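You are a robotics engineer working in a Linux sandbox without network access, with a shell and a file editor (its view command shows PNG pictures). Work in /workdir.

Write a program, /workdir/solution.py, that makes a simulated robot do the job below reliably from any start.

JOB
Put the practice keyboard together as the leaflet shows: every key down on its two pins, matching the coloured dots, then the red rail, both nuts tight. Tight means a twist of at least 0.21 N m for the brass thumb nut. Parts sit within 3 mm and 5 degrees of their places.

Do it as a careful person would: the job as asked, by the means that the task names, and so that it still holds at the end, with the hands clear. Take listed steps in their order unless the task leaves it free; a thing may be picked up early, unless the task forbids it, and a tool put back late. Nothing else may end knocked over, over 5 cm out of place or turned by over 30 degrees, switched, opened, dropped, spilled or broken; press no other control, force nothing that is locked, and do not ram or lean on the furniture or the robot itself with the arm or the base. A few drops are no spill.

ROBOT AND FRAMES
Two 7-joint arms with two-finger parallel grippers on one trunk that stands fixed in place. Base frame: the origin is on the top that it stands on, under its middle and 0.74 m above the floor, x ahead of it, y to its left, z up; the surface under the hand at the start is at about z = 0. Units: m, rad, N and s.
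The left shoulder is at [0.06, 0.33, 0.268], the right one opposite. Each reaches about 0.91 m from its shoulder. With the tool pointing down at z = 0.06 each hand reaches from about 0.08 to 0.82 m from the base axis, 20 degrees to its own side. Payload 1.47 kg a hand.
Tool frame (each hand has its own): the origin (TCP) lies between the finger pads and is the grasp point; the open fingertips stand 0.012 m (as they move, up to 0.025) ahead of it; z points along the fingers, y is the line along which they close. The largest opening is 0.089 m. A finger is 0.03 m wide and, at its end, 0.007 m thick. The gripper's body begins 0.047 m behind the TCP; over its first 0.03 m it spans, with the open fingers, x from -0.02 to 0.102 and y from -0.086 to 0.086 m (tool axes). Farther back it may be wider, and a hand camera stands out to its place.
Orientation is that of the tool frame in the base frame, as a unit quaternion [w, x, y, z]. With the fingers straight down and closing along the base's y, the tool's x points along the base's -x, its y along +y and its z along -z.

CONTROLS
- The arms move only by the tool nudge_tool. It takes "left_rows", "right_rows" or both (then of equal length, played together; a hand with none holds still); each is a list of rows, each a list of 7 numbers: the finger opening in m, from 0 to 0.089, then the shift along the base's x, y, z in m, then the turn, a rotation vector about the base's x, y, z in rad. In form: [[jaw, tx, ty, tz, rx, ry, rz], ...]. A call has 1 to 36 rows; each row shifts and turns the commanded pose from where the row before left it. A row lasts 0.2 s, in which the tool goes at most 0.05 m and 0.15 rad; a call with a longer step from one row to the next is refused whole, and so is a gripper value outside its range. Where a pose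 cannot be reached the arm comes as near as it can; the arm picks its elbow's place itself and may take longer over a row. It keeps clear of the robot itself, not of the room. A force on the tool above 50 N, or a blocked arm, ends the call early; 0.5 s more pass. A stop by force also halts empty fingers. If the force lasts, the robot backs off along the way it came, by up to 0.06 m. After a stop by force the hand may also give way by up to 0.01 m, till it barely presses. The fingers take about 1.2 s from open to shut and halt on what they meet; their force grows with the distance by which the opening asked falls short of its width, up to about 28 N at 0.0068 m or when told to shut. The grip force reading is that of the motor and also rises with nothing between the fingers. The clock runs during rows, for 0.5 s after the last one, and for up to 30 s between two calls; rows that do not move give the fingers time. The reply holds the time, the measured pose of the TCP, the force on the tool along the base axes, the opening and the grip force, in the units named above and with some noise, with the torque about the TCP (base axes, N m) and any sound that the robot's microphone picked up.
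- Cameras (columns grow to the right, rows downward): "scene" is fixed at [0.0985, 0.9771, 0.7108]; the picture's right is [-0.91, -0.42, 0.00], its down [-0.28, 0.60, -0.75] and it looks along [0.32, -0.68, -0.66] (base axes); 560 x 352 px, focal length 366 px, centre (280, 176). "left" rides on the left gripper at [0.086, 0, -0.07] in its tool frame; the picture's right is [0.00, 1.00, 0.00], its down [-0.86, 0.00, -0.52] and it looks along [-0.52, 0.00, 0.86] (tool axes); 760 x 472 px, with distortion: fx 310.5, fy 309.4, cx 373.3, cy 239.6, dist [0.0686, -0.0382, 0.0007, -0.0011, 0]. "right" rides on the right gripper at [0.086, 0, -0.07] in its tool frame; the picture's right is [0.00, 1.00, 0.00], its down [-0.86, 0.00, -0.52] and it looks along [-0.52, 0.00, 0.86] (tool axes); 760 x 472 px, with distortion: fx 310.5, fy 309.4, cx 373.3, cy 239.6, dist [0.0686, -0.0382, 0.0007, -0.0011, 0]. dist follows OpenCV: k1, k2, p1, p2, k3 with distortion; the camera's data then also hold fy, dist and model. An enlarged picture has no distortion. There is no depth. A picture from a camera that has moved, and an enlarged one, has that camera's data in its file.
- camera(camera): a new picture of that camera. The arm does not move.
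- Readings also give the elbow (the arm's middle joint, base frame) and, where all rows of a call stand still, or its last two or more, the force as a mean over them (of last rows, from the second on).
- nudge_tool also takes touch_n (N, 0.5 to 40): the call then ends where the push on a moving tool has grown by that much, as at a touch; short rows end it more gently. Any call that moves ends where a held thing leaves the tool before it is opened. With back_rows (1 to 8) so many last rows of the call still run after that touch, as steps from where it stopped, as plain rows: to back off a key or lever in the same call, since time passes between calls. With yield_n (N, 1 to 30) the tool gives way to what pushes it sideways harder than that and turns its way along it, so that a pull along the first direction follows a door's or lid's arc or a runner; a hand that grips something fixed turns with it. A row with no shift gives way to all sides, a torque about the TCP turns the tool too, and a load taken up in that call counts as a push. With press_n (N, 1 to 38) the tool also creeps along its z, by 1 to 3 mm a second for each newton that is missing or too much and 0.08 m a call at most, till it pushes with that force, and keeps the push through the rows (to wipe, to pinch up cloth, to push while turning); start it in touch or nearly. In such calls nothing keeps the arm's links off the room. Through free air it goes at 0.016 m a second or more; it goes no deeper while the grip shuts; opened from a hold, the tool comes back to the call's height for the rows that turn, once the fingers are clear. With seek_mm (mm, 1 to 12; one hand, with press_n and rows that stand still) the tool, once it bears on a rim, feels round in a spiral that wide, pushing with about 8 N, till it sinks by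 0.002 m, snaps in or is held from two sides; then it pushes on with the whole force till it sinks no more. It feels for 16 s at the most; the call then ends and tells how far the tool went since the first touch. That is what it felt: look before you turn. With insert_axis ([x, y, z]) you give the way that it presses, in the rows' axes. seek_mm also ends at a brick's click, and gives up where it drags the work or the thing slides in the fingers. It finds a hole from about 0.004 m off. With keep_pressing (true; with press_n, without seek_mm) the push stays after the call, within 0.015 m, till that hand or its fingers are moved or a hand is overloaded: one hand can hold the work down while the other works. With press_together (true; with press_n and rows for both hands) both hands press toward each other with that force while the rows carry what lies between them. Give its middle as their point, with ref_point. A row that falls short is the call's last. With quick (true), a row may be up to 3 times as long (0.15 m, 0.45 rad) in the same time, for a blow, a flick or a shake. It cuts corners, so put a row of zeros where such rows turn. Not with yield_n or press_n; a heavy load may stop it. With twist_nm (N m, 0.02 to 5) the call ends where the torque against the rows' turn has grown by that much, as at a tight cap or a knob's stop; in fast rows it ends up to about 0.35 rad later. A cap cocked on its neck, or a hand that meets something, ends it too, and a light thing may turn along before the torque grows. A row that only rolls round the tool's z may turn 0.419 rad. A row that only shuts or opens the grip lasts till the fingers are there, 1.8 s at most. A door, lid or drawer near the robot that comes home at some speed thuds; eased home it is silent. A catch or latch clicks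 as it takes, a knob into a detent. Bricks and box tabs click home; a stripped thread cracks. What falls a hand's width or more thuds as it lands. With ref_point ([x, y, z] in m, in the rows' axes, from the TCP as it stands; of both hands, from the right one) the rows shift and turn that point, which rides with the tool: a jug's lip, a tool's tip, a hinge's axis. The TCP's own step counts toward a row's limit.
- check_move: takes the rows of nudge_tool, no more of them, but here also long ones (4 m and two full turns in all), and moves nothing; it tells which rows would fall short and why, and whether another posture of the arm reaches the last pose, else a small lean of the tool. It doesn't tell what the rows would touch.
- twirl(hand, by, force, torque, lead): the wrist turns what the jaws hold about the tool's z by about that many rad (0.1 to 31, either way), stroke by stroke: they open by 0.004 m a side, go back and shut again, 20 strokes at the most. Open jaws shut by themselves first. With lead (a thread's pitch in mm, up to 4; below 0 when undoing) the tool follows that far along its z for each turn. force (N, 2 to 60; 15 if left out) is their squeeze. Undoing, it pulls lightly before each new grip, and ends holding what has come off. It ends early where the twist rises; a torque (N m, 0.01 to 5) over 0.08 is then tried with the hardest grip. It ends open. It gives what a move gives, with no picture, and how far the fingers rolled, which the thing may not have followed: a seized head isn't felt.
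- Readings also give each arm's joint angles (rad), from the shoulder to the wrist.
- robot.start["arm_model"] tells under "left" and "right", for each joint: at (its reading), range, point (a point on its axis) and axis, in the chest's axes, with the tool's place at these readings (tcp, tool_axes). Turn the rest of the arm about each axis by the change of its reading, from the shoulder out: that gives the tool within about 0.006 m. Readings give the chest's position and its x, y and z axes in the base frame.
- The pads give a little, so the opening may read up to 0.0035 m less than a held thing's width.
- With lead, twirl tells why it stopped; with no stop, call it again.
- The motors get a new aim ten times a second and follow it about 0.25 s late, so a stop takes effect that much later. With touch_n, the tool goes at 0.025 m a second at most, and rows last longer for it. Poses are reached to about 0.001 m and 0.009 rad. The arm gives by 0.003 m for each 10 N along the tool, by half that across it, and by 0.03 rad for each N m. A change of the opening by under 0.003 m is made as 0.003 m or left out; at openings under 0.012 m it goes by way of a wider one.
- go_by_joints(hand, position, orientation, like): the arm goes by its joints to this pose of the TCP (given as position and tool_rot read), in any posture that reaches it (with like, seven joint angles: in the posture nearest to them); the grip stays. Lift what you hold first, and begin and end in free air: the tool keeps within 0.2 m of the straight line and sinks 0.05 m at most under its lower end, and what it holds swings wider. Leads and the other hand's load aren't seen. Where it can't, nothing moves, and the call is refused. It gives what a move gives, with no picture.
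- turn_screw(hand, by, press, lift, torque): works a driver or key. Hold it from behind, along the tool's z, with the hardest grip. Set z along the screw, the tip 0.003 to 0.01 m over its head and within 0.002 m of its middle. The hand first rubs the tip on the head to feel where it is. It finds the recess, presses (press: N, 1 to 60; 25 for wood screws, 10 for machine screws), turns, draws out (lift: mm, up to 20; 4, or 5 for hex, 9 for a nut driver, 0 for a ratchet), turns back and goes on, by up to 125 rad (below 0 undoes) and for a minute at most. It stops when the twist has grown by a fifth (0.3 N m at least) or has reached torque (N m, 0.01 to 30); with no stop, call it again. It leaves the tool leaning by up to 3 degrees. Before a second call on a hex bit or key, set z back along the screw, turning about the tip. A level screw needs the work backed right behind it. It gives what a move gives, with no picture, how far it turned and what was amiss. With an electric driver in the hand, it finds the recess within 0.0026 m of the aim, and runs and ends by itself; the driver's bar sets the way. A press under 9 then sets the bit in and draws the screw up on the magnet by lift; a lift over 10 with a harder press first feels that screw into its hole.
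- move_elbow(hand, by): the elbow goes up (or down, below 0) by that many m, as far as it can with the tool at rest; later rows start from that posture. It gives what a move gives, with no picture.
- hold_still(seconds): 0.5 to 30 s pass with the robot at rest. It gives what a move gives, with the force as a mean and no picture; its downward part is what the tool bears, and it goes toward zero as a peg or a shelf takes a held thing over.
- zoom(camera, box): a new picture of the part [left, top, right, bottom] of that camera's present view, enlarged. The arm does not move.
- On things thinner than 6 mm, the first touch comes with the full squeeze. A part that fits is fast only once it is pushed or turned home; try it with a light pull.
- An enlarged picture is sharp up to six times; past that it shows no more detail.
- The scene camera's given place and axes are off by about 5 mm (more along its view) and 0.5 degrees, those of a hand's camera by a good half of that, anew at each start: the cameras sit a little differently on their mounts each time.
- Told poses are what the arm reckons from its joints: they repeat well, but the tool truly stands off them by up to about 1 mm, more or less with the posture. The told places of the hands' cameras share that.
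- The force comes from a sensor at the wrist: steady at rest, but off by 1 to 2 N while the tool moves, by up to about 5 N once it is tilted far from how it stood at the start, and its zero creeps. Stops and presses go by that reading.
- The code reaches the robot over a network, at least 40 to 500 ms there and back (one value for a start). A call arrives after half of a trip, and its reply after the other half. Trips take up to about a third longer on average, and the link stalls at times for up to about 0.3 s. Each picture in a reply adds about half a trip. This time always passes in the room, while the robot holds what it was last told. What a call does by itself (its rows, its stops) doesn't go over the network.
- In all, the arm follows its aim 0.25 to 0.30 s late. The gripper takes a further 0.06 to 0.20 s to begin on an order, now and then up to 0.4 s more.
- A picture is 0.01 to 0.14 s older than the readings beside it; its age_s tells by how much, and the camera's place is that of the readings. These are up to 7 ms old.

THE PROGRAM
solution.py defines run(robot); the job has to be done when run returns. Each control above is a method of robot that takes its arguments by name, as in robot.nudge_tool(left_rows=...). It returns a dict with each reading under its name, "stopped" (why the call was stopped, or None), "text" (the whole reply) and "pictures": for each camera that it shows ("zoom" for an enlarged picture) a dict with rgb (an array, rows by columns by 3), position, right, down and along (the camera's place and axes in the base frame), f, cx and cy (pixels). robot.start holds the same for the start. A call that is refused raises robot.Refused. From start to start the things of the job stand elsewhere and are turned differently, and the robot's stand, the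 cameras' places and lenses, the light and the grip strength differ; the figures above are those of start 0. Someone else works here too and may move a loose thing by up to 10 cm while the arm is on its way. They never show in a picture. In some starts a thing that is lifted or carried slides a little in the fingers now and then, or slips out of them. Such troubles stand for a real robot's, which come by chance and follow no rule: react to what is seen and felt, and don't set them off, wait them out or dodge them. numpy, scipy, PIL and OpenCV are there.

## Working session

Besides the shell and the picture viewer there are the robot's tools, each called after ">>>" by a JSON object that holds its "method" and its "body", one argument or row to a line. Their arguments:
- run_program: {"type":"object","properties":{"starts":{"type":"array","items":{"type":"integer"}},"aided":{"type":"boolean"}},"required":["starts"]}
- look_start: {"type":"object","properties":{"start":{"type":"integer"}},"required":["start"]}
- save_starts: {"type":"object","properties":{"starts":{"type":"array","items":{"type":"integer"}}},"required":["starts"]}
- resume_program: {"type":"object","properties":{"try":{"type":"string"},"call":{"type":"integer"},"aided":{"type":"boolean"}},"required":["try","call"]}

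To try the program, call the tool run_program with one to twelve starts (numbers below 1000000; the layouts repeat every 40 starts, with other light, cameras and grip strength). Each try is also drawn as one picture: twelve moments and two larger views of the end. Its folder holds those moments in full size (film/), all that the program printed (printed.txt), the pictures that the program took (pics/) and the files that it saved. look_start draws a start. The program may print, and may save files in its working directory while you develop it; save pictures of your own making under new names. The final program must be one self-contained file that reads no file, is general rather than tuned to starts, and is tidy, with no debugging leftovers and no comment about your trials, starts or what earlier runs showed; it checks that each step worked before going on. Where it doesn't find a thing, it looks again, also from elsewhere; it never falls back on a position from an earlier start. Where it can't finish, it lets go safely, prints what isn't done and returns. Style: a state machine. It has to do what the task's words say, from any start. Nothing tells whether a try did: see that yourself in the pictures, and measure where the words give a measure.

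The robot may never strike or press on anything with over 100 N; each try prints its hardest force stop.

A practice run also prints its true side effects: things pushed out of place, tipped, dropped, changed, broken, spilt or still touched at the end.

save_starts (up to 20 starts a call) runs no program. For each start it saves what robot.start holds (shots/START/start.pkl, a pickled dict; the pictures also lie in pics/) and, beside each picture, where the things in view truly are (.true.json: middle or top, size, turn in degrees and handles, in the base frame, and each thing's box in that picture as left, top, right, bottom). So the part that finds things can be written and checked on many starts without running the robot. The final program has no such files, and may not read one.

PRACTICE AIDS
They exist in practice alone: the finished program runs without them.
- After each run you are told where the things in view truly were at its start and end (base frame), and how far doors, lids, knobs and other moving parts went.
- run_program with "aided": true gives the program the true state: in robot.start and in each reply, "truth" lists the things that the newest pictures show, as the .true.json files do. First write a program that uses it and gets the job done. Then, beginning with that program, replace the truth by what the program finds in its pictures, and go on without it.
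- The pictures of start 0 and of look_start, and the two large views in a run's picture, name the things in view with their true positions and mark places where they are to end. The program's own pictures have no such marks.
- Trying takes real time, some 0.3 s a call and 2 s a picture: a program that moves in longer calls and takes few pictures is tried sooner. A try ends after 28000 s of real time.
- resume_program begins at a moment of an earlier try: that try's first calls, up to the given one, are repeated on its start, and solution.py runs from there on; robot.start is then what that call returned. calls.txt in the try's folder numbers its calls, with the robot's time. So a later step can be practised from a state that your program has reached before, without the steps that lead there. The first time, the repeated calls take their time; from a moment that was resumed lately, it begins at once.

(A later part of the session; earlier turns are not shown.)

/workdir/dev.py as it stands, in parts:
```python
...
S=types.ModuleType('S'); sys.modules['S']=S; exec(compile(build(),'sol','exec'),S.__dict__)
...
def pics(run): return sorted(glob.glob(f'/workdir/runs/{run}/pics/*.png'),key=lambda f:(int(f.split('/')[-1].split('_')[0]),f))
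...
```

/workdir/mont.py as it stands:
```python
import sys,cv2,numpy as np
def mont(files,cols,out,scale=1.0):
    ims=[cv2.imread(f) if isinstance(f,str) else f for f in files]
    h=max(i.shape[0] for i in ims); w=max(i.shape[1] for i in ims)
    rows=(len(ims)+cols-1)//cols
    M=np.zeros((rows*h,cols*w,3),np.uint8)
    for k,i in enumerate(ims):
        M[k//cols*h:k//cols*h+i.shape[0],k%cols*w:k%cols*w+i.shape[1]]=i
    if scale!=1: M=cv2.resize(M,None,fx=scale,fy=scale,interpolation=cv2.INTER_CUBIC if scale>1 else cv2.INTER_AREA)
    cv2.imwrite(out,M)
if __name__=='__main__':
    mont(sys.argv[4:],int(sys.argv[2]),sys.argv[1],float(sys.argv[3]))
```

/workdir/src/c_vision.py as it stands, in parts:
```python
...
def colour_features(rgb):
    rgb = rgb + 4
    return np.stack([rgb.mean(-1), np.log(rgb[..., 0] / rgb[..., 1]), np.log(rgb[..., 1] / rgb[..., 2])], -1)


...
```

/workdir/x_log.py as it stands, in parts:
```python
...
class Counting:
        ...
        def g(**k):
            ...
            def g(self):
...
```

```bash
cd /workdir; grep -v '~ check' runs/047_start132/log.txt | grep -n -m1 'black key 1'; grep -v '~ check' runs/047_start132/log.txt | awk '/black key 1/{f=1} f' | cut -c1-220 | head -130
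```

```text
254:locate call 290 t 616.7 black key 1 right elbow z 0.4871 [ 0.4 -0.9 -0.8  2.  -0.6  1.8 -2.2]
locate call 290 t 616.7 black key 1 right elbow z 0.4871 [ 0.4 -0.9 -0.8  2.  -0.6  1.8 -2.2]
    p88 detect black [425.7 -319.5 0.0 | 0 -0 -76] 1.00 103 0.98 ; [397.4 -317.3 0.0 | -0 -0 -76] 0.60 103 0.30
    plan black right cost 0.53 open 0.0188 w 0.0118 along 0.021 roll 0 q 0 left 0  [ 447. -321.   37.] [-4. -0.  0.] 
grasp call 292 t 619.6 black key 1 right elbow z 0.529 [ 1.6 -0.5 -1.5  2.2 -0.4  1.3 -2.7]
      ~ joints [ 0.6 -0.6 -0.2  2.2 -0.1  1.6 -2.5]
    p89 fit black [0.1 0.0 0.1 | -0 -1 2] sh 0.99 e 1.00 n 90 col 0.98
    F [-0.8  0.6 -0.3] [-0.08 -0.15  0.  ] w 0.0115 held [0.0 0.0 0.0 | 0 0 0]  CARRY
carry call 300 t 640.2 black key 1 right elbow z 0.5531 [ 0.1  0.1 -0.1  2.6  0.   0.5 -3.1]
    p90 search black [-0.3 -1.6 -0.0 | 0 -2 5] sh 0.93 e 1.00 n 68 col 0.69
    p90 search dots [-0.3 1.1 0.3 | 0 0 2] sh 0.92 e 0.95 n 86 col 0.01
    p90 fit frame [0.1 0.2 0.2 | -0 0 1] sh 0.66 e 0.58 n 124 col 0.01
    F [-0.3  0.4 -1. ] [-0.04 -0.02  0.02] w 0.0115 held [-0.3 -1.6 -0.0 | 0 -2 5]  LOWER
lower call 303 t 644.3 black key 1 right elbow z 0.55 [ 0.4  0.2  0.2  2.   0.2  1.3 -2.7]
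    p91 search black [0.2 0.7 0.0 | 0 -1 0] sh 0.86 e 0.83 n 69 col 0.98
      ! 306 nudge_tool stopped in row 4 (right hand): the force on the tool changed by as much as was asked [] [ 0.42 -0.03  0.1 ]
    p92 search black [0.1 0.0 0.0 | 0 6 -1] sh 0.94 e 1.00 n 71 col 0.95
    F [-0.3  1.1 -1.2] [-0.15 -0.06 -0.02] w 0.0115 held [-0.1 -0.9 0.0 | -0 3 5] short 22.4 CARRY
carry call 308 t 651.8 black key 1 right elbow z 0.5549 [ 0.5  0.1  0.2  2.2 -0.1  0.8 -2.4]
    p93 search black [-2.1 0.0 -1.4 | 0 4 -2] sh 0.97 e 1.00 n 64 col 0.69
    p93 search dots [0.2 -0.1 -0.1 | 0 -0 -4] sh 0.87 e 1.00 n 87 col 0.00
    p93 fit frame [-0.1 0.2 -0.1 | 0 -0 1] sh 0.69 e 0.64 n 115 col 0.00
    F [ 0.1  0.6 -1.1] [-0.08  0.04  0.03] w 0.0115 held [-2.2 -0.8 -1.3 | -0 7 2]  LOWER
lower call 311 t 655.0 black key 1 right elbow z 0.5461 [ 0.4  0.2  0.2  1.9  0.2  1.3 -2.6]
    p94 search black [0.9 -0.0 -0.8 | -0 -4 -0] sh 0.97 e 1.00 n 64 col 0.98
      ! 314 nudge_tool stopped in row 15 (right hand): the force on the tool changed by as much as was asked [] [ 0.42 -0.03  0.1 ]
    p95 search black [0.4 -0.1 -0.7 | -0 -2 1] sh 0.93 e 1.00 n 67 col 0.98
    F [-0.2  0.6 -1.7] [-0.07 -0.04 -0.01] w 0.0115 held [-1.0 -1.0 -2.8 | -0 1 4] short 23.4 CARRY
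carry call 316 t 664.6 black key 1 right elbow z 0.5539 [ 0.5  0.1  0.2  2.2 -0.1  0.8 -2.4]
    p96 search black [-0.3 -0.0 -0.4 | 0 -1 -2] sh 0.96 e 1.00 n 67 col 0.64
    p96 search dots [-0.4 0.0 0.1 | 0 0 1] sh 0.92 e 1.00 n 86 col 0.00
    p96 fit frame [-0.0 0.2 -0.0 | -0 0 1] sh 0.60 e 0.45 n 138 col 0.00
    F [ 0.2  0.5 -1.2] [-0.08  0.05  0.04] w 0.0115 held [-1.3 -1.0 -3.2 | -0 -0 2]  LOWER
lower call 319 t 667.6 black key 1 right elbow z 0.553 [ 0.4  0.1  0.2  2.   0.2  1.3 -2.7]
      ! 320 nudge_tool stopped in row 4 (right hand): the held thing left the tool [] [ 0.42 -0.03  0.11]
recover call 320 t 670.1 black key 1 right elbow z 0.5491 [ 0.5  0.2  0.2  2.2 -0.1  0.7 -2.4]
choose call 323 t 675.0 black key 1 right elbow z 0.558 [ 0.5  0.1  0.2  2.2 -0.   0.9 -2.5]
hunt call 323 t 675.0 black key 1 right elbow z 0.558 [ 0.5  0.1  0.2  2.2 -0.   0.9 -2.5]
    p100 anyhow black [513. -86.  22.] [103.  -3.  36.] 0.30 313
    p104 anyhow black [513. -78.  22.] [96.  4. 54.] 0.35 763
    missing {} astray ['black']
choose call 339 t 707.2 black key 1 right elbow z 0.5542 [ 0.   0.1  0.5  1.9  0.1  1.3 -2.2]
    plan black right cost 4.43 open 0.0260 w 0.0200 along 0.088 roll 0 q -1 left 90  [482.  22.  31.] [-103.  -27.   41.] SHIFT
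grasp call 340 t 707.2 black key 1 right elbow z 0.5542 [ 0.   0.1  0.5  1.9  0.1  1.3 -2.2]
      ! 343 nudge_tool stopped in row 5 (right hand): the force on the tool changed by as much as was asked [] [0.46 0.04 0.06]
    F [-0.3  1.4 -0.2] [-0.12 -0.06 -0.09] w 0.0256 held   CHOOSE
choose call 345 t 737.9 black key 1 right elbow z 0.4711 [ 0.7  0.7  0.5  1.8 -1.1  1.4  0.2]
hunt call 346 t 739.4 black key 1 right elbow z 0.5029 [ 0.6  0.5  0.6  1.8 -1.1  1.5  0.1]
    p108 anyhow black [512. -83.  21.] [103.  -4.  53.] 0.26 358
    missing {} astray ['black']
choose call 354 t 755.1 black key 1 right elbow z 0.5512 [ 0.4  0.1  0.1  1.8 -0.2  1.3  1.8]
    plan black right cost 6.13 open 0.0460 w 0.0340 along -0.103 roll 0 q -1 left 90  [ 523. -198.   34.] [122. -27. -42.] SHIFT
grasp call 355 t 755.1 black key 1 right elbow z 0.5512 [ 0.4  0.1  0.1  1.8 -0.2  1.3  1.8]
      ! 357 nudge_tool stopped in row 32 (right hand): the force on the tool changed by as much as was asked [] [ 0.5  -0.24  0.07]
    F [-0.2  0.6 -0.3] [ 0.04 -0.06 -0.07] w 0.0461 held   CHOOSE
choose call 359 t 778.9 black key 1 right elbow z 0.5598 [ 0.6  0.  -0.7  2.6  1.5  0.8 -0.2]
hunt call 360 t 780.4 black key 1 right elbow z 0.563 [ 0.5 -0.2 -0.6  2.6  1.2  0.7  0.2]
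    p112 anyhow black [511. -83.  22.] [105.   4.  49.] 0.24 320
    missing {} astray ['black']
choose call 368 t 795.0 black key 1 right elbow z 0.554 [ 0.2  0.1  0.4  1.8  0.1  1.4 -2.5]
    plan black right cost 5.69 open 0.0260 w 0.0200 along 0.100 roll -0.1 q -1 left 90  [461.  22.  30.] [-95. -25.  41.] SHIFT
grasp call 369 t 795.0 black key 1 right elbow z 0.554 [ 0.2  0.1  0.4  1.8  0.1  1.4 -2.5]
      ! 372 nudge_tool stopped in row 4 (right hand): the force on the tool changed by as much as was asked [] [0.44 0.04 0.06]
    F [-1.1  1.8  0.2] [-0.15 -0.11 -0.11] w 0.0259 held   CHOOSE
choose call 374 t 821.1 black key 1 right elbow z 0.4919 [ 0.5  0.6  0.7  2.  -1.2  1.3  0.2]
hunt call 375 t 822.6 black key 1 right elbow z 0.523 [ 0.5  0.4  0.8  1.9 -1.1  1.4  0.1]
    p116 anyhow black [ 512. -113.   18.] [-108.   -1.  -38.] 0.28 369
    missing {} astray ['black']
choose call 383 t 837.8 black key 1 right elbow z 0.5542 [ 0.3  0.1  0.2  1.8 -0.2  1.3  2.2]
    plan black right cost 2.29 open 0.0298 w 0.0118 along -0.055 roll 0 q 0 left 0  [540. -66.  33.] [-108.   -1.  -38.] SHIFT
grasp call 384 t 837.8 black key 1 right elbow z 0.5542 [ 0.3  0.1  0.2  1.8 -0.2  1.3  2.2]
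      ! 387 nudge_tool stopped in row 14 (right hand): the force on the tool changed by as much as was asked [] [ 0.54 -0.07  0.04]
    F [ 0.1  0.2 -0.6] [0.   0.05 0.03] w 0.0299 held   CHOOSE
choose call 390 t 868.2 black key 1 right elbow z 0.3679 [ 0.2  1.1  0.2  0.9  0.2  1.7 -0.9]
hunt call 391 t 869.9 black key 1 right elbow z 0.4048 [ 0.2  0.9  0.2  0.9  0.2  1.9 -0.9]
    p120 anyhow black [554.   6.  18.] [81.  0. -7.] 0.21 264
      ~ joints [ 0.4 -0.9 -0.8  2.  -0.6  1.8 -2.2]
      ! 406 nudge_tool  ['left hand out of reach, approached as far as the arm can: row 9 (row 9: joint 1 at its end (1 is at the shoulder); short by 0.01 m and 0.122 rad)'] [ 0.53 -0.07  0.26]
      ~ miss left [30.1 13.4 -2.8 | 12 39 -399] [-0.7 -0.2  0.3]
      ! 408 nudge_tool  ['left hand out of reach, approached as far as the arm can: row 1 (row 1: joint 1 at its end (1 is at the shoulder); short by 0.014 m and 0.14 rad)'] [ 0.53 -0.07  0.26]
      ~ miss left [28.7 4.6 -2.6 | 8 39 -271] [-0.9 -0.3  0.4]
    p124 anyhow black [552.  14.  19.] [ 83.   1. -11.] 0.16 371
    missing {} astray ['black']
choose call 411 t 918.1 black key 1 left elbow z 0.5288 [ 2.6 -0.4 -1.9  1.7 -0.4  1.3  2.4]
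    plan black left cost 2.62 open 0.0178 w 0.0118 along -0.043 roll 0.1 q 0 left 0  [545. -27.  40.] [83.  1. -5.] SHIFT
grasp call 412 t 918.1 black key 1 left elbow z 0.5288 [ 2.6 -0.4 -1.9  1.7 -0.4  1.3  2.4]
      ~ joints [ 0.4 -0.6 -0.1  2.2 -0.1  1.6  1.9]
    F [-0.6  0.   0.4] [-0.01 -0.09  0.01] w 0.018 held   CHOOSE
choose call 421 t 956.1 black key 1 left elbow z 0.4898 [ 0.7  0.6 -0.1  1.7  0.   0.8 -1. ]
hunt call 422 t 957.6 black key 1 left elbow z 0.512 [ 0.7  0.4 -0.1  1.7  0.   1.  -1. ]
    p128 anyhow black [ 514. -138.   18.] [-91.   3. -61.] 0.40 457
      ~ joints [ 0.4 -0.9 -0.8  2.  -0.6  1.8 -2.2]
    p132 anyhow black [511. -87.  17.] [101.  -2.  60.] 0.30 697
    missing {} astray ['black']
choose call 442 t 1003.8 black key 1 right elbow z 0.4641 [ 1.5  0.9 -1.8  1.9  0.8  1.5  0.9]
    plan black right cost 4.52 open 0.0520 w 0.0340 along -0.103 roll 0 q -1 left 90  [ 520. -202.   35.] [117. -27. -34.] SHIFT
grasp call 443 t 1003.8 black key 1 right elbow z 0.4641 [ 1.5  0.9 -1.8  1.9  0.8  1.5  0.9]
      ~ joints [ 0.4 -0.6 -0.1  2.2 -0.   1.6  1.6]
      ! 448 nudge_tool stopped in row 31 (right hand): the force on the tool changed by as much as was asked [] [ 0.5  -0.23  0.08]
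    F [-0.2  1.  -0.5] [ 0.   -0.06 -0.08] w 0.0515 held   CHOOSE
choose call 450 t 1037.9 black key 1 right elbow z 0.5261 [ 1.5 -0.5 -1.6  2.6  0.7  0.3  0.5]
hunt call 451 t 1039.4 black key 1 right elbow z 0.544 [ 1.1 -0.4 -1.1  2.6  0.6  0.4  0.7]
    p136 anyhow black [ 510. -108.   17.] [-105.   -1.  -49.] 0.28 369
    missing {} astray ['black']
choose call 459 t 1053.8 black key 1 right elbow z 0.5549 [ 0.4  0.1  0.1  1.8  0.1  1.3 -2.2]
    plan black right cost 3.55 open 0.0178 w 0.0118 along -0.043 roll 0 q 0 left 0  [533. -78.  29.] [-116.    8.  -50.] SHIFT
grasp call 460 t 1053.8 black key 1 right elbow z 0.5549 [ 0.4  0.1  0.1  1.8  0.1  1.3 -2.2]
      ! 463 nudge_tool stopped in row 14 (right hand): the force on the tool changed by as much as was asked [] [ 0.54 -0.08  0.03]
    F [ 0.3  0.1 -0.9] [0.07 0.11 0.03] w 0.018 held   CHOOSE
choose call 465 t 1081.0 black key 1 right elbow z 0.3712 [ 0.2  1.  -0.1  1.1  0.6  1.7 -1.1]
hunt call 466 t 1082.7 black key 1 right elbow z 0.4099 [ 0.2  0.9 -0.1  1.   0.6  1.9 -1. ]
    p140 anyhow black [511. -91.  22.] [109.  -4.  42.] 0.25 349
    missing {} astray ['black']
choose call 474 t 1098.2 black key 1 right elbow z 0.5561 [ 0.5  0.1 -0.1  1.8 -0.2  1.3  1.8]
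      ~ joints [ 0.4 -0.9 -0.8  2.  -0.6  1.8 -2.2]
    plan black left cost 3.33 open 0.0238 w 0.0118 along -0.055 roll 0 q 0 left 0  [ 536. -127.   32.] [129.  17.  44.] SHIFT
grasp call 479 t 1117.2 black key 1 left elbow z 0.486 [ 0.4 -0.9 -0.8  2.  -0.6  1.8 -2.2]
      ! 482 nudge_tool stopped in row 14 (left hand): the force on the tool changed by as much as was asked [] [ 0.54 -0.13  0.03]
    F [-0.2  0.   0.4] [ 0.02 -0.06  0.03] w 0.0241 held   CHOOSE
choose call 484 t 1138.0 black key 1 left elbow z 0.3331 [ 3.  -1.3 -2.1  1.3 -0.2  1.  -0.5]
hunt call 485 t 1139.7 black key 1 left elbow z 0.3799 [ 3.  -1.1 -2.   1.3 -0.1  1.2 -0.4]
      ~ joints [ 0.4 -0.6 -0.1  2.2 -0.   1.6 -0.1]
      ~ joints [ 0.4 -0.9 -0.8  2.  -0.6  1.8 -2.2]
    p144 anyhow black [552.   1.  18.] [ 79.  -0. -19.] 0.20 275
      ~ joints [ 0.4 -0.6 -0.1  2.2 -0.   1.6  1.7]
      ~ joints [ 0.4 -0.9 -0.8  2.  -0.6  1.8 -2.2]
    p148 anyhow black [511. -90.  15.] [104.  -0.  53.] 0.27 629
    missing {} astray ['black']
choose call 511 t 1204.6 black key 1 left elbow z 0.4419 [ 1.5  1.  -1.7  1.6  0.9  1.6  1.5]
      ~ joints [ 0.4 -0.6 -0.1  2.2 -0.1  1.6  1.9]
      ~ joints [ 0.4 -0.9 -0.8  2.  -0.6  1.8 -2.2]
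```

```bash
cd /workdir; ls runs/047_start138/pics | head -5; ls runs/047_start138/pics | wc -l; cat t14.py; python3 - <<'E'
from dev import *
from mont import mont
P=pics('047_start138')
print([p.split('/')[-1] for p in (P[9],P[17],P[41],P[46],P[47],P[48])])
mont([cv2.imread(P[i]) for i in (9,17,40,46,47,48)],2,'v/a.png',1)
E
```

```text
000_left.json
000_left.png
000_right.json
000_right.png
000_scene.json
254
from t12 import *
import os
def mounts(run):
    L=open(f'runs/{run}/log.txt').read().split('\n')
    m=[np.array(re.search(r'\[(.*?)\]',l).group(1).split(),float)*1e-3 for l in L if 'mount' in l]; return {'right':m[0],'left':m[1]} if int(run[:3])<29 else {'right':m[1],'left':m[0]}
def V(f,mount): return view(f,mount=mount[f.split('_')[-1][:-4]])
def load(run,call):
    st=int(run.split('start')[1])%40; H=pickle.load(open(f'runs/{run}/hunt{call}.pkl','rb')); P=pics(run)
    A=S.Assembly(Fake(pickle.load(open(f'shots/{st}/start.pkl','rb'))))
    A.frame=H["frame"]; A.foreign=S.ndimage.binary_fill_holes(H["foreign"])&~A.by_robot(.13) if H["foreign"].shape==A.bare.shape else None; A.loose=[S.Sighting(k,p,astray=a) for k,p,a in H['loose']]
    for s,f in zip(A.steps,H['fit']): s.fitted=f
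    return A,[V(f,H['mount']) for f in P[H['p']:H.get('q',H['p']+4)]],H
def state(run,call):
    import zlib
    st=int(run.split('start')[1])%40; H=pickle.loads(zlib.decompress(open(f'runs/{run}/state{call}.z','rb').read()))
    A=S.Assembly(Fake(pickle.load(open(f'shots/{st}/start.pkl','rb'))))
    A.frame,A.leads,A.foreign,A.viewed,A.bare,A.field=H['frame'],H['leads'],H['foreign'],H['viewed'],H['bare'],H['field']
    A.loose=[S.Sighting(*x) for x in H['loose']]
    for s,f in zip(A.steps,H['fit']): s.fitted=f
    A.step=next((s for s in A.steps if not s.fitted),A.steps[-1]); A.arm=A.arms[H['arm']=='right']
    for a in A.arms: a.mount_error=H['mount'][a.name]
    return A,H
['035_left.png', '062_right.png', '136_right.png', '156_right.png', '163_left.png', '165_left.png']
```

View /workdir/v/a.png

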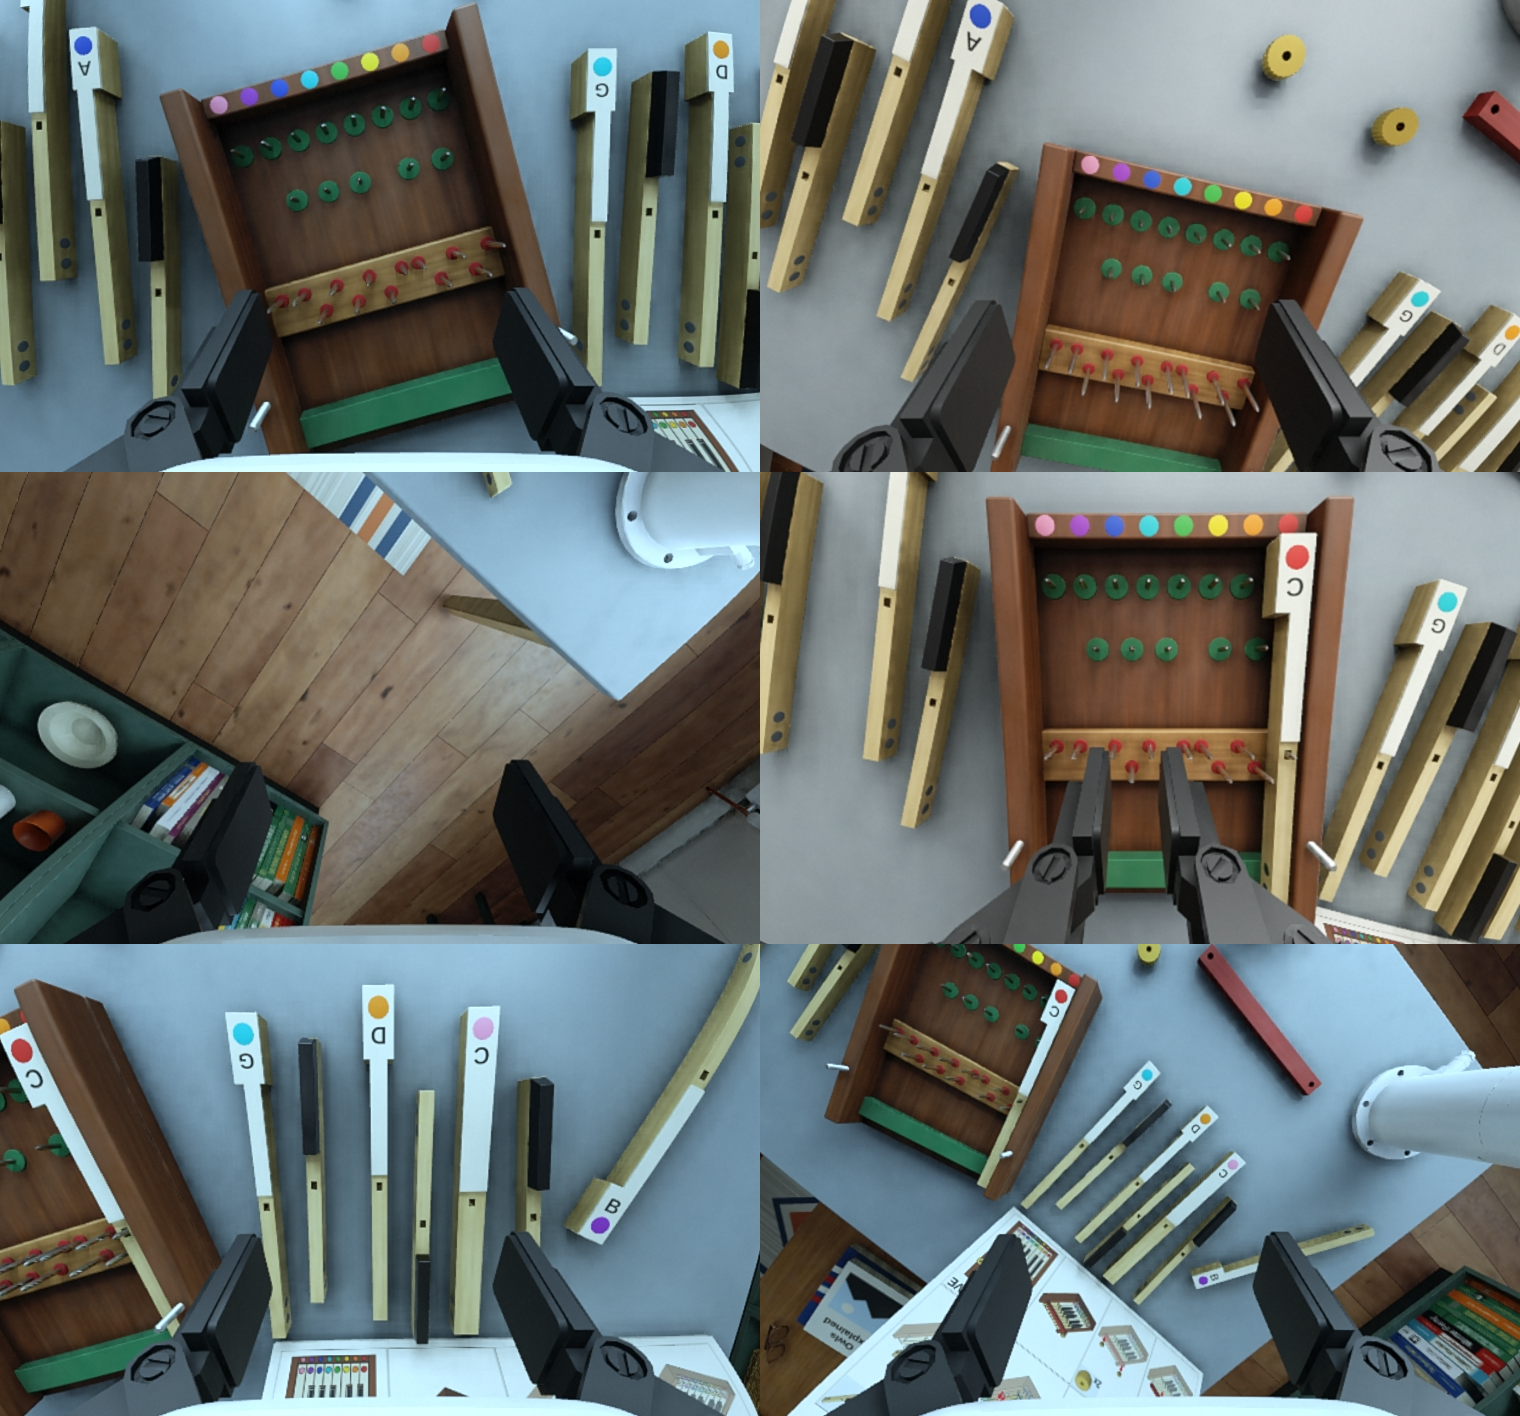

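```bash
cd /workdir; cat > t50.py <<'E'
from dev import *
import os
def stats(f):
    rgb=cv2.imread(f)[...,::-1].astype(np.float32); F=S.colour_features(cv2.GaussianBlur(rgb,(0,0),1.5))
    body=F[462:470,300:460].reshape(-1,3); 
    link=np.r_[F[440:460,215:240].reshape(-1,3),F[440:460,520:545].reshape(-1,3)]
    T=F[:330].reshape(-1,3); T=T[(T[:,0]>70)&(T[:,0]<215)&(abs(T[:,1])<.3)&(abs(T[:,2])<.3)]
    return np.median(body,0),np.median(link,0),np.median(T,0),len(T)/330/760
if __name__=='__main__':
  np.set_printoptions(suppress=True,precision=2,linewidth=200)
  for d in sorted(glob.glob('shots/*'),key=lambda d:int(d.split('/')[1]))+sorted(glob.glob('runs/047*')):
    out=[]
    for c in('left','right'):
        f=glob.glob(f'{d}/pics/000_{c}.png')
        if not f: continue
        b,l,t,n=stats(f[0]); out.append(f'body {b[0]:3.0f} {b[1]:+.2f} {b[2]:+.2f} table {t[0]:3.0f} {t[1]:+.2f} {t[2]:+.2f} {n:.1f}')
    print(d[-8:],' | '.join(out))
E
python3 t50.py; ls shots/0 shots/0/pics
```

```text
shots/0 body 258 +0.00 +0.00 table 162 -0.00 +0.02 0.5 | body  70 +0.43 +0.36 table 146 -0.05 -0.02 0.6
shots/1 body 216 +0.04 +0.04 table 144 +0.01 +0.04 0.5 | body  53 +0.54 +0.53 table 112 -0.02 +0.01 0.6
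shots/2 body  62 +0.43 +0.56 table 126 -0.07 -0.01 0.5 | body  59 +0.47 +0.40 table 125 -0.03 -0.02 0.7
shots/3 body 223 +0.02 +0.05 table 134 -0.05 +0.00 0.5 | body  70 +0.41 +0.36 table 143 -0.04 -0.01 0.7
shots/4 body 248 +0.00 +0.00 table 121 -0.06 -0.04 0.6 | body  91 +0.27 +0.10 table 125 -0.07 -0.06 0.6
shots/5 body 242 +0.01 +0.02 table 136 -0.05 -0.05 0.6 | body  66 +0.38 +0.19 table 176 -0.10 -0.08 0.8
shots/6 body 234 -0.02 -0.01 table 150 -0.08 -0.07 0.6 | body  53 +0.44 +0.29 table 131 -0.06 -0.06 0.6
shots/7 body  44 +0.60 +0.59 table 118 -0.00 +0.04 0.6 | body  52 +0.54 +0.46 table 140 -0.01 +0.02 0.6
shots/8 body  67 +0.44 +0.59 table 108 -0.01 +0.05 0.4 | body  78 +0.36 +0.35 table 108 -0.03 +0.01 0.5
shots/9 body  81 +0.40 +0.39 table 137 -0.04 -0.00 0.5 | body  64 +0.44 +0.37 table 130 -0.04 -0.01 0.6
shots/10 body 234 -0.00 +0.02 table 127 -0.06 -0.03 0.5 | body  51 +0.47 +0.31 table 121 -0.04 -0.03 0.6
shots/11 body 236 +0.04 +0.03 table 146 -0.01 -0.01 0.4 | body  48 +0.50 +0.39 table 128 -0.07 -0.03 0.6
shots/12 body 169 +0.04 +0.09 table 129 -0.02 +0.01 0.5 | body  51 +0.46 +0.35 table 123 -0.03 -0.02 0.7
shots/13 body  60 +0.49 +0.68 table 132 -0.02 +0.02 0.5 | body  65 +0.41 +0.39 table 138 -0.06 -0.00 0.6
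shots/14 body 186 +0.02 -0.06 table 114 -0.02 -0.11 0.6 | body  65 +0.45 +0.27 table 141 -0.04 -0.06 0.6
shots/15 body 224 +0.02 -0.01 table 123 -0.01 -0.04 0.4 | body  70 +0.38 +0.20 table  95 -0.05 -0.06 0.5
shots/16 body  69 +0.41 +0.53 table 131 -0.05 -0.02 0.6 | body  66 +0.48 +0.52 table 147 -0.01 +0.01 0.6
shots/17 body 202 +0.08 +0.07 table 127 +0.03 +0.05 0.5 | body  51 +0.51 +0.51 table 118 -0.01 +0.03 0.6
shots/18 body  67 +0.47 +0.61 table 138 -0.01 +0.01 0.5 | body 208 +0.04 +0.03 table 130 -0.00 +0.01 0.6
shots/19 body  60 +0.51 +0.68 table 123 -0.00 +0.03 0.5 | body  60 +0.53 +0.46 table 135 +0.00 +0.03 0.6
shots/20 body 176 +0.03 +0.04 table 122 +0.00 +0.02 0.5 | body  50 +0.54 +0.62 table  98 +0.01 +0.03 0.6
shots/21 body 242 +0.02 +0.01 table 131 -0.08 -0.07 0.5 | body  67 +0.29 +0.13 table 114 -0.13 -0.11 0.6
shots/22 body 219 +0.05 +0.05 table 138 +0.00 +0.06 0.5 | body  54 +0.51 +0.56 table 133 -0.02 +0.03 0.6
shots/23 body 227 +0.04 +0.06 table 130 +0.00 +0.05 0.5 | body  52 +0.46 +0.53 table 105 -0.05 +0.00 0.5
shots/24 body  73 +0.49 +0.61 table 149 -0.01 -0.01 0.6 | body 173 +0.01 -0.00 table  96 -0.03 -0.02 0.5
shots/25 body 150 +0.10 +0.08 table 135 -0.03 +0.02 0.5 | body  70 +0.44 +0.36 table 156 -0.03 +0.00 0.7
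shots/26 body  85 +0.38 +0.39 table 119 -0.01 +0.02 0.5 | body  80 +0.40 +0.40 table 109 -0.00 -0.00 0.6
shots/27 body  72 +0.46 +0.52 table 146 -0.03 -0.00 0.6 | body  51 +0.49 +0.32 table 118 -0.03 -0.01 0.5
shots/28 body  91 +0.41 +0.45 table 137 -0.04 +0.01 0.5 | body 149 +0.07 +0.05 table 130 -0.06 -0.01 0.6
shots/29 body 217 +0.03 +0.04 table 134 -0.01 -0.00 0.5 | body  61 +0.48 +0.34 table 134 +0.00 -0.01 0.7
shots/30 body 230 +0.06 +0.08 table 142 +0.02 +0.07 0.5 | body  43 +0.60 +0.55 table 128 -0.00 +0.04 0.6
shots/31 body  68 +0.50 +0.47 table 132 +0.02 -0.00 0.6 | body  46 +0.50 +0.24 table 117 -0.06 -0.08 0.6
shots/32 body 220 +0.03 +0.04 table 150 -0.03 -0.01 0.5 | body  52 +0.48 +0.33 table 127 -0.06 -0.07 0.6
shots/33 body 230 +0.05 +0.08 table 153 +0.01 +0.08 0.4 | body  63 +0.49 +0.62 table 124 -0.02 +0.05 0.6
shots/34 body 234 +0.03 +0.06 table 137 -0.03 +0.01 0.4 | body  71 +0.41 +0.41 table 136 -0.03 -0.02 0.6
shots/35 body 130 +0.10 +0.09 table 119 +0.00 +0.07 0.5 | body 256 +0.00 +0.00 table 118 -0.02 +0.03 0.6
shots/36 body 224 +0.08 +0.12 table 171 +0.02 +0.05 0.6 | body  68 +0.47 +0.53 table 128 -0.01 +0.04 0.6
shots/37 body  82 +0.41 +0.46 table 141 -0.05 -0.05 0.5 | body  58 +0.44 +0.31 table 113 -0.03 -0.03 0.6
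shots/38 body 225 +0.04 +0.03 table 142 +0.00 -0.01 0.5 | body  86 +0.21 +0.15 table 125 -0.03 -0.01 0.6
shots/39 body 234 -0.00 +0.03 table 134 -0.04 -0.01 0.4 | body  45 +0.48 +0.48 table  93 -0.03 -0.01 0.5
start126 body 220 +0.04 +0.05 table 136 +0.00 +0.02 0.5 | body  63 +0.49 +0.43 table 138 -0.01 -0.01 0.6
start127 body  84 +0.45 +0.63 table 143 -0.01 +0.04 0.5 | body  56 +0.47 +0.43 table 132 -0.03 +0.01 0.6
start128 body  91 +0.41 +0.39 table 144 -0.03 -0.03 0.5 | body  75 +0.42 +0.31 table 137 -0.03 -0.03 0.7
start130 body  59 +0.53 +0.64 table 113 +0.03 +0.02 0.5 | body  71 +0.49 +0.42 table 145 -0.00 +0.01 0.6
start132 body  41 +0.46 +0.46 table  99 -0.05 +0.00 0.5 | body  51 +0.48 +0.41 table 115 -0.00 +0.03 0.5
start133 body  64 +0.47 +0.47 table 128 -0.04 +0.02 0.5 | body  72 +0.41 +0.31 table 137 -0.05 -0.02 0.7
start134 body  71 +0.46 +0.58 table 133 -0.01 +0.02 0.5 | body  62 +0.45 +0.37 table 129 -0.04 -0.02 0.6
start135 body 206 +0.01 +0.03 table 131 -0.02 -0.01 0.6 | body  85 +0.44 +0.33 table 165 -0.04 -0.03 0.6
start136 body 218 +0.06 +0.05 table 132 +0.02 +0.03 0.5 | body  59 +0.39 +0.39 table 104 -0.05 +0.03 0.5
start138 body 223 -0.19 -0.10 table 118 -0.25 -0.12 0.6 | body  60 +0.42 +0.33 table 148 -0.07 -0.02 0.7
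start140 body  62 +0.43 +0.40 table 117 -0.04 +0.01 0.4 | body  53 +0.48 +0.46 table  97 -0.04 +0.01 0.5
start141 body  87 +0.46 +0.51 table 158 +0.04 +0.06 0.5 | body  63 +0.43 +0.47 table 144 -0.05 +0.00 0.7
shots/0:
pics
start.pkl

shots/0/pics:
000_left.json
000_left.png
000_left.true.json
000_right.json
000_right.png
000_right.true.json
000_scene.json
000_scene.png
000_scene.true.json
```

>>> {"method": "save_starts", "body": {
  "starts": [5000,5001,5002,5003,5004,5005,5006,5007,5008,5009,5010,5011,5012,5013,5014,5015,5016,5017,5018,5019]
}}

```text
shots/5000: start.pkl, pics/000_scene.true.json, pics/000_right.true.json, pics/000_left.true.json
shots/5001: start.pkl, pics/000_scene.true.json, pics/000_right.true.json, pics/000_left.true.json
shots/5002: start.pkl, pics/000_scene.true.json, pics/000_right.true.json, pics/000_left.true.json
shots/5003: start.pkl, pics/000_scene.true.json, pics/000_right.true.json, pics/000_left.true.json
shots/5004: start.pkl, pics/000_scene.true.json, pics/000_right.true.json, pics/000_left.true.json
shots/5005: start.pkl, pics/000_scene.true.json, pics/000_right.true.json, pics/000_left.true.json
shots/5006: start.pkl, pics/000_scene.true.json, pics/000_right.true.json, pics/000_left.true.json
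shots/5007: start.pkl, pics/000_scene.true.json, pics/000_right.true.json, pics/000_left.true.json
shots/5008: start.pkl, pics/000_scene.true.json, pics/000_right.true.json, pics/000_left.true.json
shots/5009: start.pkl, pics/000_scene.true.json, pics/000_right.true.json, pics/000_left.true.json
shots/5010: start.pkl, pics/000_scene.true.json, pics/000_right.true.json, pics/000_left.true.json
shots/5011: start.pkl, pics/000_scene.true.json, pics/000_right.true.json, pics/000_left.true.json
shots/5012: start.pkl, pics/000_scene.true.json, pics/000_right.true.json, pics/000_left.true.json
shots/5013: start.pkl, pics/000_scene.true.json, pics/000_right.true.json, pics/000_left.true.json
shots/5014: start.pkl, pics/000_scene.true.json, pics/000_right.true.json, pics/000_left.true.json
shots/5015: start.pkl, pics/000_scene.true.json, pics/000_right.true.json, pics/000_left.true.json
shots/5016: start.pkl, pics/000_scene.true.json, pics/000_right.true.json, pics/000_left.true.json
shots/5017: start.pkl, pics/000_scene.true.json, pics/000_right.true.json, pics/000_left.true.json
shots/5018: start.pkl, pics/000_scene.true.json, pics/000_right.true.json, pics/000_left.true.json
shots/5019: start.pkl, pics/000_scene.true.json, pics/000_right.true.json, pics/000_left.true.json
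```

>>> {"method": "save_starts", "body": {
  "starts": [5020,5021,5022,5023,5024,5025,5026,5027,5028,5029,5030,5031,5032,5033,5034,5035,5036,5037,5038,5039]
}}

```text
shots/5020: start.pkl, pics/000_scene.true.json, pics/000_right.true.json, pics/000_left.true.json
shots/5021: start.pkl, pics/000_scene.true.json, pics/000_right.true.json, pics/000_left.true.json
shots/5022: start.pkl, pics/000_scene.true.json, pics/000_right.true.json, pics/000_left.true.json
shots/5023: start.pkl, pics/000_scene.true.json, pics/000_right.true.json, pics/000_left.true.json
shots/5024: start.pkl, pics/000_scene.true.json, pics/000_right.true.json, pics/000_left.true.json
shots/5025: start.pkl, pics/000_scene.true.json, pics/000_right.true.json, pics/000_left.true.json
shots/5026: start.pkl, pics/000_scene.true.json, pics/000_right.true.json, pics/000_left.true.json
shots/5027: start.pkl, pics/000_scene.true.json, pics/000_right.true.json, pics/000_left.true.json
shots/5028: start.pkl, pics/000_scene.true.json, pics/000_right.true.json, pics/000_left.true.json
shots/5029: start.pkl, pics/000_scene.true.json, pics/000_right.true.json, pics/000_left.true.json
shots/5030: start.pkl, pics/000_scene.true.json, pics/000_right.true.json, pics/000_left.true.json
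shots/5031: start.pkl, pics/000_scene.true.json, pics/000_right.true.json, pics/000_left.true.json
shots/5032: start.pkl, pics/000_scene.true.json, pics/000_right.true.json, pics/000_left.true.json
shots/5033: start.pkl, pics/000_scene.true.json, pics/000_right.true.json, pics/000_left.true.json
shots/5034: start.pkl, pics/000_scene.true.json, pics/000_right.true.json, pics/000_left.true.json
shots/5035: start.pkl, pics/000_scene.true.json, pics/000_right.true.json, pics/000_left.true.json
shots/5036: start.pkl, pics/000_scene.true.json, pics/000_right.true.json, pics/000_left.true.json
shots/5037: start.pkl, pics/000_scene.true.json, pics/000_right.true.json, pics/000_left.true.json
shots/5038: start.pkl, pics/000_scene.true.json, pics/000_right.true.json, pics/000_left.true.json
shots/5039: start.pkl, pics/000_scene.true.json, pics/000_right.true.json, pics/000_left.true.json
```

>>> {"method": "save_starts", "body": {
  "starts": [5040,5041,5042,5043,5044,5045,5046,5047,5048,5049,5050,5051,5052,5053,5054,5055,5056,5057,5058,5059]
}}

```text
shots/5040: start.pkl, pics/000_scene.true.json, pics/000_right.true.json, pics/000_left.true.json
shots/5041: start.pkl, pics/000_scene.true.json, pics/000_right.true.json, pics/000_left.true.json
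shots/5042: start.pkl, pics/000_scene.true.json, pics/000_right.true.json, pics/000_left.true.json
shots/5043: start.pkl, pics/000_scene.true.json, pics/000_right.true.json, pics/000_left.true.json
shots/5044: start.pkl, pics/000_scene.true.json, pics/000_right.true.json, pics/000_left.true.json
shots/5045: start.pkl, pics/000_scene.true.json, pics/000_right.true.json, pics/000_left.true.json
shots/5046: start.pkl, pics/000_scene.true.json, pics/000_right.true.json, pics/000_left.true.json
shots/5047: start.pkl, pics/000_scene.true.json, pics/000_right.true.json, pics/000_left.true.json
shots/5048: start.pkl, pics/000_scene.true.json, pics/000_right.true.json, pics/000_left.true.json
shots/5049: start.pkl, pics/000_scene.true.json, pics/000_right.true.json, pics/000_left.true.json
shots/5050: start.pkl, pics/000_scene.true.json, pics/000_right.true.json, pics/000_left.true.json
shots/5051: start.pkl, pics/000_scene.true.json, pics/000_right.true.json, pics/000_left.true.json
shots/5052: start.pkl, pics/000_scene.true.json, pics/000_right.true.json, pics/000_left.true.json
shots/5053: start.pkl, pics/000_scene.true.json, pics/000_right.true.json, pics/000_left.true.json
shots/5054: start.pkl, pics/000_scene.true.json, pics/000_right.true.json, pics/000_left.true.json
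shots/5055: start.pkl, pics/000_scene.true.json, pics/000_right.true.json, pics/000_left.true.json
shots/5056: start.pkl, pics/000_scene.true.json, pics/000_right.true.json, pics/000_left.true.json
shots/5057: start.pkl, pics/000_scene.true.json, pics/000_right.true.json, pics/000_left.true.json
shots/5058: start.pkl, pics/000_scene.true.json, pics/000_right.true.json, pics/000_left.true.json
shots/5059: start.pkl, pics/000_scene.true.json, pics/000_right.true.json, pics/000_left.true.json
```

>>> {"method": "save_starts", "body": {
  "starts": [5060,5061,5062,5063,5064,5065,5066,5067,5068,5069,5070,5071,5072,5073,5074,5075,5076,5077,5078,5079]
}}

```text
shots/5060: start.pkl, pics/000_scene.true.json, pics/000_right.true.json, pics/000_left.true.json
shots/5061: start.pkl, pics/000_scene.true.json, pics/000_right.true.json, pics/000_left.true.json
shots/5062: start.pkl, pics/000_scene.true.json, pics/000_right.true.json, pics/000_left.true.json
shots/5063: start.pkl, pics/000_scene.true.json, pics/000_right.true.json, pics/000_left.true.json
shots/5064: start.pkl, pics/000_scene.true.json, pics/000_right.true.json, pics/000_left.true.json
shots/5065: start.pkl, pics/000_scene.true.json, pics/000_right.true.json, pics/000_left.true.json
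shots/5066: start.pkl, pics/000_scene.true.json, pics/000_right.true.json, pics/000_left.true.json
shots/5067: start.pkl, pics/000_scene.true.json, pics/000_right.true.json, pics/000_left.true.json
shots/5068: start.pkl, pics/000_scene.true.json, pics/000_right.true.json, pics/000_left.true.json
shots/5069: start.pkl, pics/000_scene.true.json, pics/000_right.true.json, pics/000_left.true.json
shots/5070: start.pkl, pics/000_scene.true.json, pics/000_right.true.json, pics/000_left.true.json
shots/5071: start.pkl, pics/000_scene.true.json, pics/000_right.true.json, pics/000_left.true.json
shots/5072: start.pkl, pics/000_scene.true.json, pics/000_right.true.json, pics/000_left.true.json
shots/5073: start.pkl, pics/000_scene.true.json, pics/000_right.true.json, pics/000_left.true.json
shots/5074: start.pkl, pics/000_scene.true.json, pics/000_right.true.json, pics/000_left.true.json
shots/5075: start.pkl, pics/000_scene.true.json, pics/000_right.true.json, pics/000_left.true.json
shots/5076: start.pkl, pics/000_scene.true.json, pics/000_right.true.json, pics/000_left.true.json
shots/5077: start.pkl, pics/000_scene.true.json, pics/000_right.true.json, pics/000_left.true.json
shots/5078: start.pkl, pics/000_scene.true.json, pics/000_right.true.json, pics/000_left.true.json
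shots/5079: start.pkl, pics/000_scene.true.json, pics/000_right.true.json, pics/000_left.true.json
```

>>> {"method": "save_starts", "body": {
  "starts": [5080,5081,5082,5083,5084,5085,5086,5087,5088,5089,5090,5091,5092,5093,5094,5095,5096,5097,5098,5099]
}}

```text
shots/5080: start.pkl, pics/000_scene.true.json, pics/000_right.true.json, pics/000_left.true.json
shots/5081: start.pkl, pics/000_scene.true.json, pics/000_right.true.json, pics/000_left.true.json
shots/5082: start.pkl, pics/000_scene.true.json, pics/000_right.true.json, pics/000_left.true.json
shots/5083: start.pkl, pics/000_scene.true.json, pics/000_right.true.json, pics/000_left.true.json
shots/5084: start.pkl, pics/000_scene.true.json, pics/000_right.true.json, pics/000_left.true.json
shots/5085: start.pkl, pics/000_scene.true.json, pics/000_right.true.json, pics/000_left.true.json
shots/5086: start.pkl, pics/000_scene.true.json, pics/000_right.true.json, pics/000_left.true.json
shots/5087: start.pkl, pics/000_scene.true.json, pics/000_right.true.json, pics/000_left.true.json
shots/5088: start.pkl, pics/000_scene.true.json, pics/000_right.true.json, pics/000_left.true.json
shots/5089: start.pkl, pics/000_scene.true.json, pics/000_right.true.json, pics/000_left.true.json
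shots/5090: start.pkl, pics/000_scene.true.json, pics/000_right.true.json, pics/000_left.true.json
shots/5091: start.pkl, pics/000_scene.true.json, pics/000_right.true.json, pics/000_left.true.json
shots/5092: start.pkl, pics/000_scene.true.json, pics/000_right.true.json, pics/000_left.true.json
shots/5093: start.pkl, pics/000_scene.true.json, pics/000_right.true.json, pics/000_left.true.json
shots/5094: start.pkl, pics/000_scene.true.json, pics/000_right.true.json, pics/000_left.true.json
shots/5095: start.pkl, pics/000_scene.true.json, pics/000_right.true.json, pics/000_left.true.json
shots/5096: start.pkl, pics/000_scene.true.json, pics/000_right.true.json, pics/000_left.true.json
shots/5097: start.pkl, pics/000_scene.true.json, pics/000_right.true.json, pics/000_left.true.json
shots/5098: start.pkl, pics/000_scene.true.json, pics/000_right.true.json, pics/000_left.true.json
shots/5099: start.pkl, pics/000_scene.true.json, pics/000_right.true.json, pics/000_left.true.json
```

```bash
cd /workdir; cat > t51.py <<'E'
from t50 import *
np.set_printoptions(suppress=True,precision=2,linewidth=200)
rows=[]
for d in sorted(glob.glob('shots/*'),key=lambda d:int(d.split('/')[1]))+sorted(glob.glob('runs/047*')):
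    for c in('left','right'):
        f=f'{d}/pics/000_{c}.png'
        if not os.path.exists(f): continue
        b,l,t,n=stats(f); g=cv2.imread(f).astype(np.float32).mean(-1)
        hp=np.abs(g-cv2.GaussianBlur(g,(0,0),1.5))
        gx=np.hypot(cv2.Sobel(g,-1,1,0),cv2.Sobel(g,-1,0,1)); gb=cv2.GaussianBlur(g,(0,0),2); gy=np.hypot(cv2.Sobel(gb,-1,1,0),cv2.Sobel(gb,-1,0,1))
        rows.append((d.split('/')[1],c,*t,g.mean(),np.median(hp),np.percentile(gx,99)/np.percentile(gy,99)))
A=np.array([r[2:] for r in rows]); print(len(A)); print(np.percentile(A,[0,2,10,50,90,98,100],axis=0))
for k,n in enumerate(['table','rg','gb','mean','noise','sharp']):
    o=np.argsort(A[:,k]); print(n,[(rows[i][0],rows[i][1][0],round(A[i,k],2)) for i in [*o[:5],*o[-5:]]])
E
python3 t51.py
```

```text
304
[[ 92.74  -0.25  -0.13  66.13   0.63   1.58]
 [ 99.49  -0.1   -0.09  71.55   0.74   1.72]
 [111.26  -0.08  -0.06  80.49   0.85   1.82]
 [130.12  -0.03  -0.    97.9    1.27   2.14]
 [146.72   0.01   0.05 116.53   1.82   2.39]
 [165.     0.04   0.07 129.42   2.05   2.55]
 [176.71   0.07   0.09 140.45   2.26   2.67]]
table [('39', 'r', np.float32(92.74)), ('15', 'r', np.float32(95.12)), ('24', 'r', np.float32(96.13)), ('047_start140', 'r', np.float32(96.99)), ('20', 'r', np.float32(97.7)), ('5091', 'r', np.float32(165.26)), ('5069', 'l', np.float32(169.79)), ('36', 'l', np.float32(170.62)), ('5', 'r', np.float32(175.81)), ('5035', 'l', np.float32(176.71))]
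rg [('047_start138', 'l', np.float32(-0.25)), ('21', 'r', np.float32(-0.13)), ('5009', 'r', np.float32(-0.13)), ('5076', 'r', np.float32(-0.11)), ('5084', 'l', np.float32(-0.11)), ('5080', 'l', np.float32(0.04)), ('5020', 'l', np.float32(0.05)), ('5058', 'l', np.float32(0.05)), ('5040', 'l', np.float32(0.06)), ('5058', 'r', np.float32(0.07))]
gb [('5009', 'r', np.float32(-0.13)), ('047_start138', 'l', np.float32(-0.12)), ('14', 'l', np.float32(-0.11)), ('21', 'r', np.float32(-0.11)), ('5064', 'r', np.float32(-0.1)), ('5083', 'l', np.float32(0.08)), ('5020', 'l', np.float32(0.08)), ('5058', 'l', np.float32(0.08)), ('5044', 'l', np.float32(0.09)), ('5070', 'l', np.float32(0.09))]
mean [('24', 'r', np.float32(66.13)), ('5047', 'r', np.float32(66.54)), ('39', 'r', np.float32(68.72)), ('047_start132', 'r', np.float32(68.82)), ('5022', 'r', np.float32(70.13)), ('047_start135', 'r', np.float32(130.35)), ('5', 'r', np.float32(131.02)), ('5032', 'l', np.float32(138.26)), ('5049', 'l', np.float32(140.03)), ('0', 'l', np.float32(140.45))]
noise [('5029', 'r', np.float32(0.63)), ('5018', 'r', np.float32(0.66)), ('047_start132', 'r', np.float32(0.68)), ('5083', 'r', np.float32(0.68)), ('5069', 'l', np.float32(0.7)), ('5014', 'l', np.float32(2.07)), ('5090', 'l', np.float32(2.08)), ('30', 'l', np.float32(2.16)), ('25', 'l', np.float32(2.18)), ('5082', 'l', np.float32(2.26))]
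sharp [('5054', 'r', np.float32(1.58)), ('5069', 'r', np.float32(1.7)), ('5092', 'r', np.float32(1.7)), ('18', 'r', np.float32(1.71)), ('5095', 'r', np.float32(1.72)), ('5091', 'l', np.float32(2.56)), ('5083', 'l', np.float32(2.58)), ('5003', 'l', np.float32(2.58)), ('5082', 'l', np.float32(2.61)), ('5038', 'l', np.float32(2.67))]
```

```bash
cd /workdir; cat > t52.py <<'E'
from dev import *
np.set_printoptions(suppress=True,precision=3,linewidth=200)
def cast(rgb):
    F=S.colour_features(cv2.blur(rgb.astype(np.float32),(5,5)))[:330:4,::4].reshape(-1,3)
    F=F[(F[:,0]>70)&(F[:,0]<215)][:,1:]
    c=np.zeros(2)
    for r in (.35,.2,.1):
        c=np.median(F[np.abs(F-c).max(1)<r],0)
    return c
for run in sorted(glob.glob('runs/047*')):
    P=pics(run[5:]); out=[]
    for c in('left','right'):
        Q=[p for p in P if c in p]; A=np.array([cast(cv2.imread(p)[...,::-1]) for p in Q[:40]])
        out.append(f'{A[0]} med {np.median(A,0)} sd {A.std(0)}')
    print(run[-3:],' | '.join(out))
E
python3 t52.py 2>&1 | grep -v Warn
```

```text
126 [0.002 0.014] med [0.004 0.011] sd [0.022 0.03 ] | [-0.008 -0.009] med [-0.003 -0.006] sd [0.011 0.015]
127 [-0.017  0.032] med [-0.022  0.023] sd [0.007 0.012] | [-0.035  0.011] med [-0.031  0.018] sd [0.028 0.07 ]
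128 [-0.037 -0.034] med [-0.036 -0.038] sd [0.004 0.005] | [-0.028 -0.027] med [-0.023 -0.023] sd [0.032 0.07 ]
130 [0.025 0.019] med [0.021 0.011] sd [0.005 0.006] | [-0.003  0.006] med [-0.001  0.009] sd [0.033 0.084]
132 [-0.06  -0.007] med [-0.064 -0.021] sd [0.007 0.009] | [-0.001  0.028] med [0.004 0.031] sd [0.006 0.009]
133 [-0.042  0.012] med [-0.04   0.011] sd [0.022 0.047] | [-0.046 -0.017] med [-0.039 -0.01 ] sd [0.016 0.018]
134 [-0.026 -0.   ] med [-0.026 -0.004] sd [0.011 0.012] | [-0.046 -0.02 ] med [-0.037 -0.012] sd [0.023 0.045]
135 [-0.028 -0.016] med [-0.03  -0.021] sd [0.006 0.008] | [-0.04 -0.03] med [-0.038 -0.029] sd [0.02  0.033]
136 [0.015 0.025] med [0.015 0.02 ] sd [0.014 0.015] | [-0.046  0.03 ] med [-0.041  0.03 ] sd [0.012 0.014]
138 [-0.258 -0.13 ] med [-0.24  -0.127] sd [0.169 0.136] | [-0.075 -0.024] med [-0.067 -0.021] sd [0.004 0.003]
140 [-0.047  0.005] med [-0.044  0.007] sd [0.01  0.011] | [-0.038  0.005] med [-0.03   0.009] sd [0.02  0.021]
141 [0.039 0.051] med [0.038 0.049] sd [0.025 0.061] | [-0.056 -0.002] med [-0.055 -0.004] sd [0.003 0.003]
```

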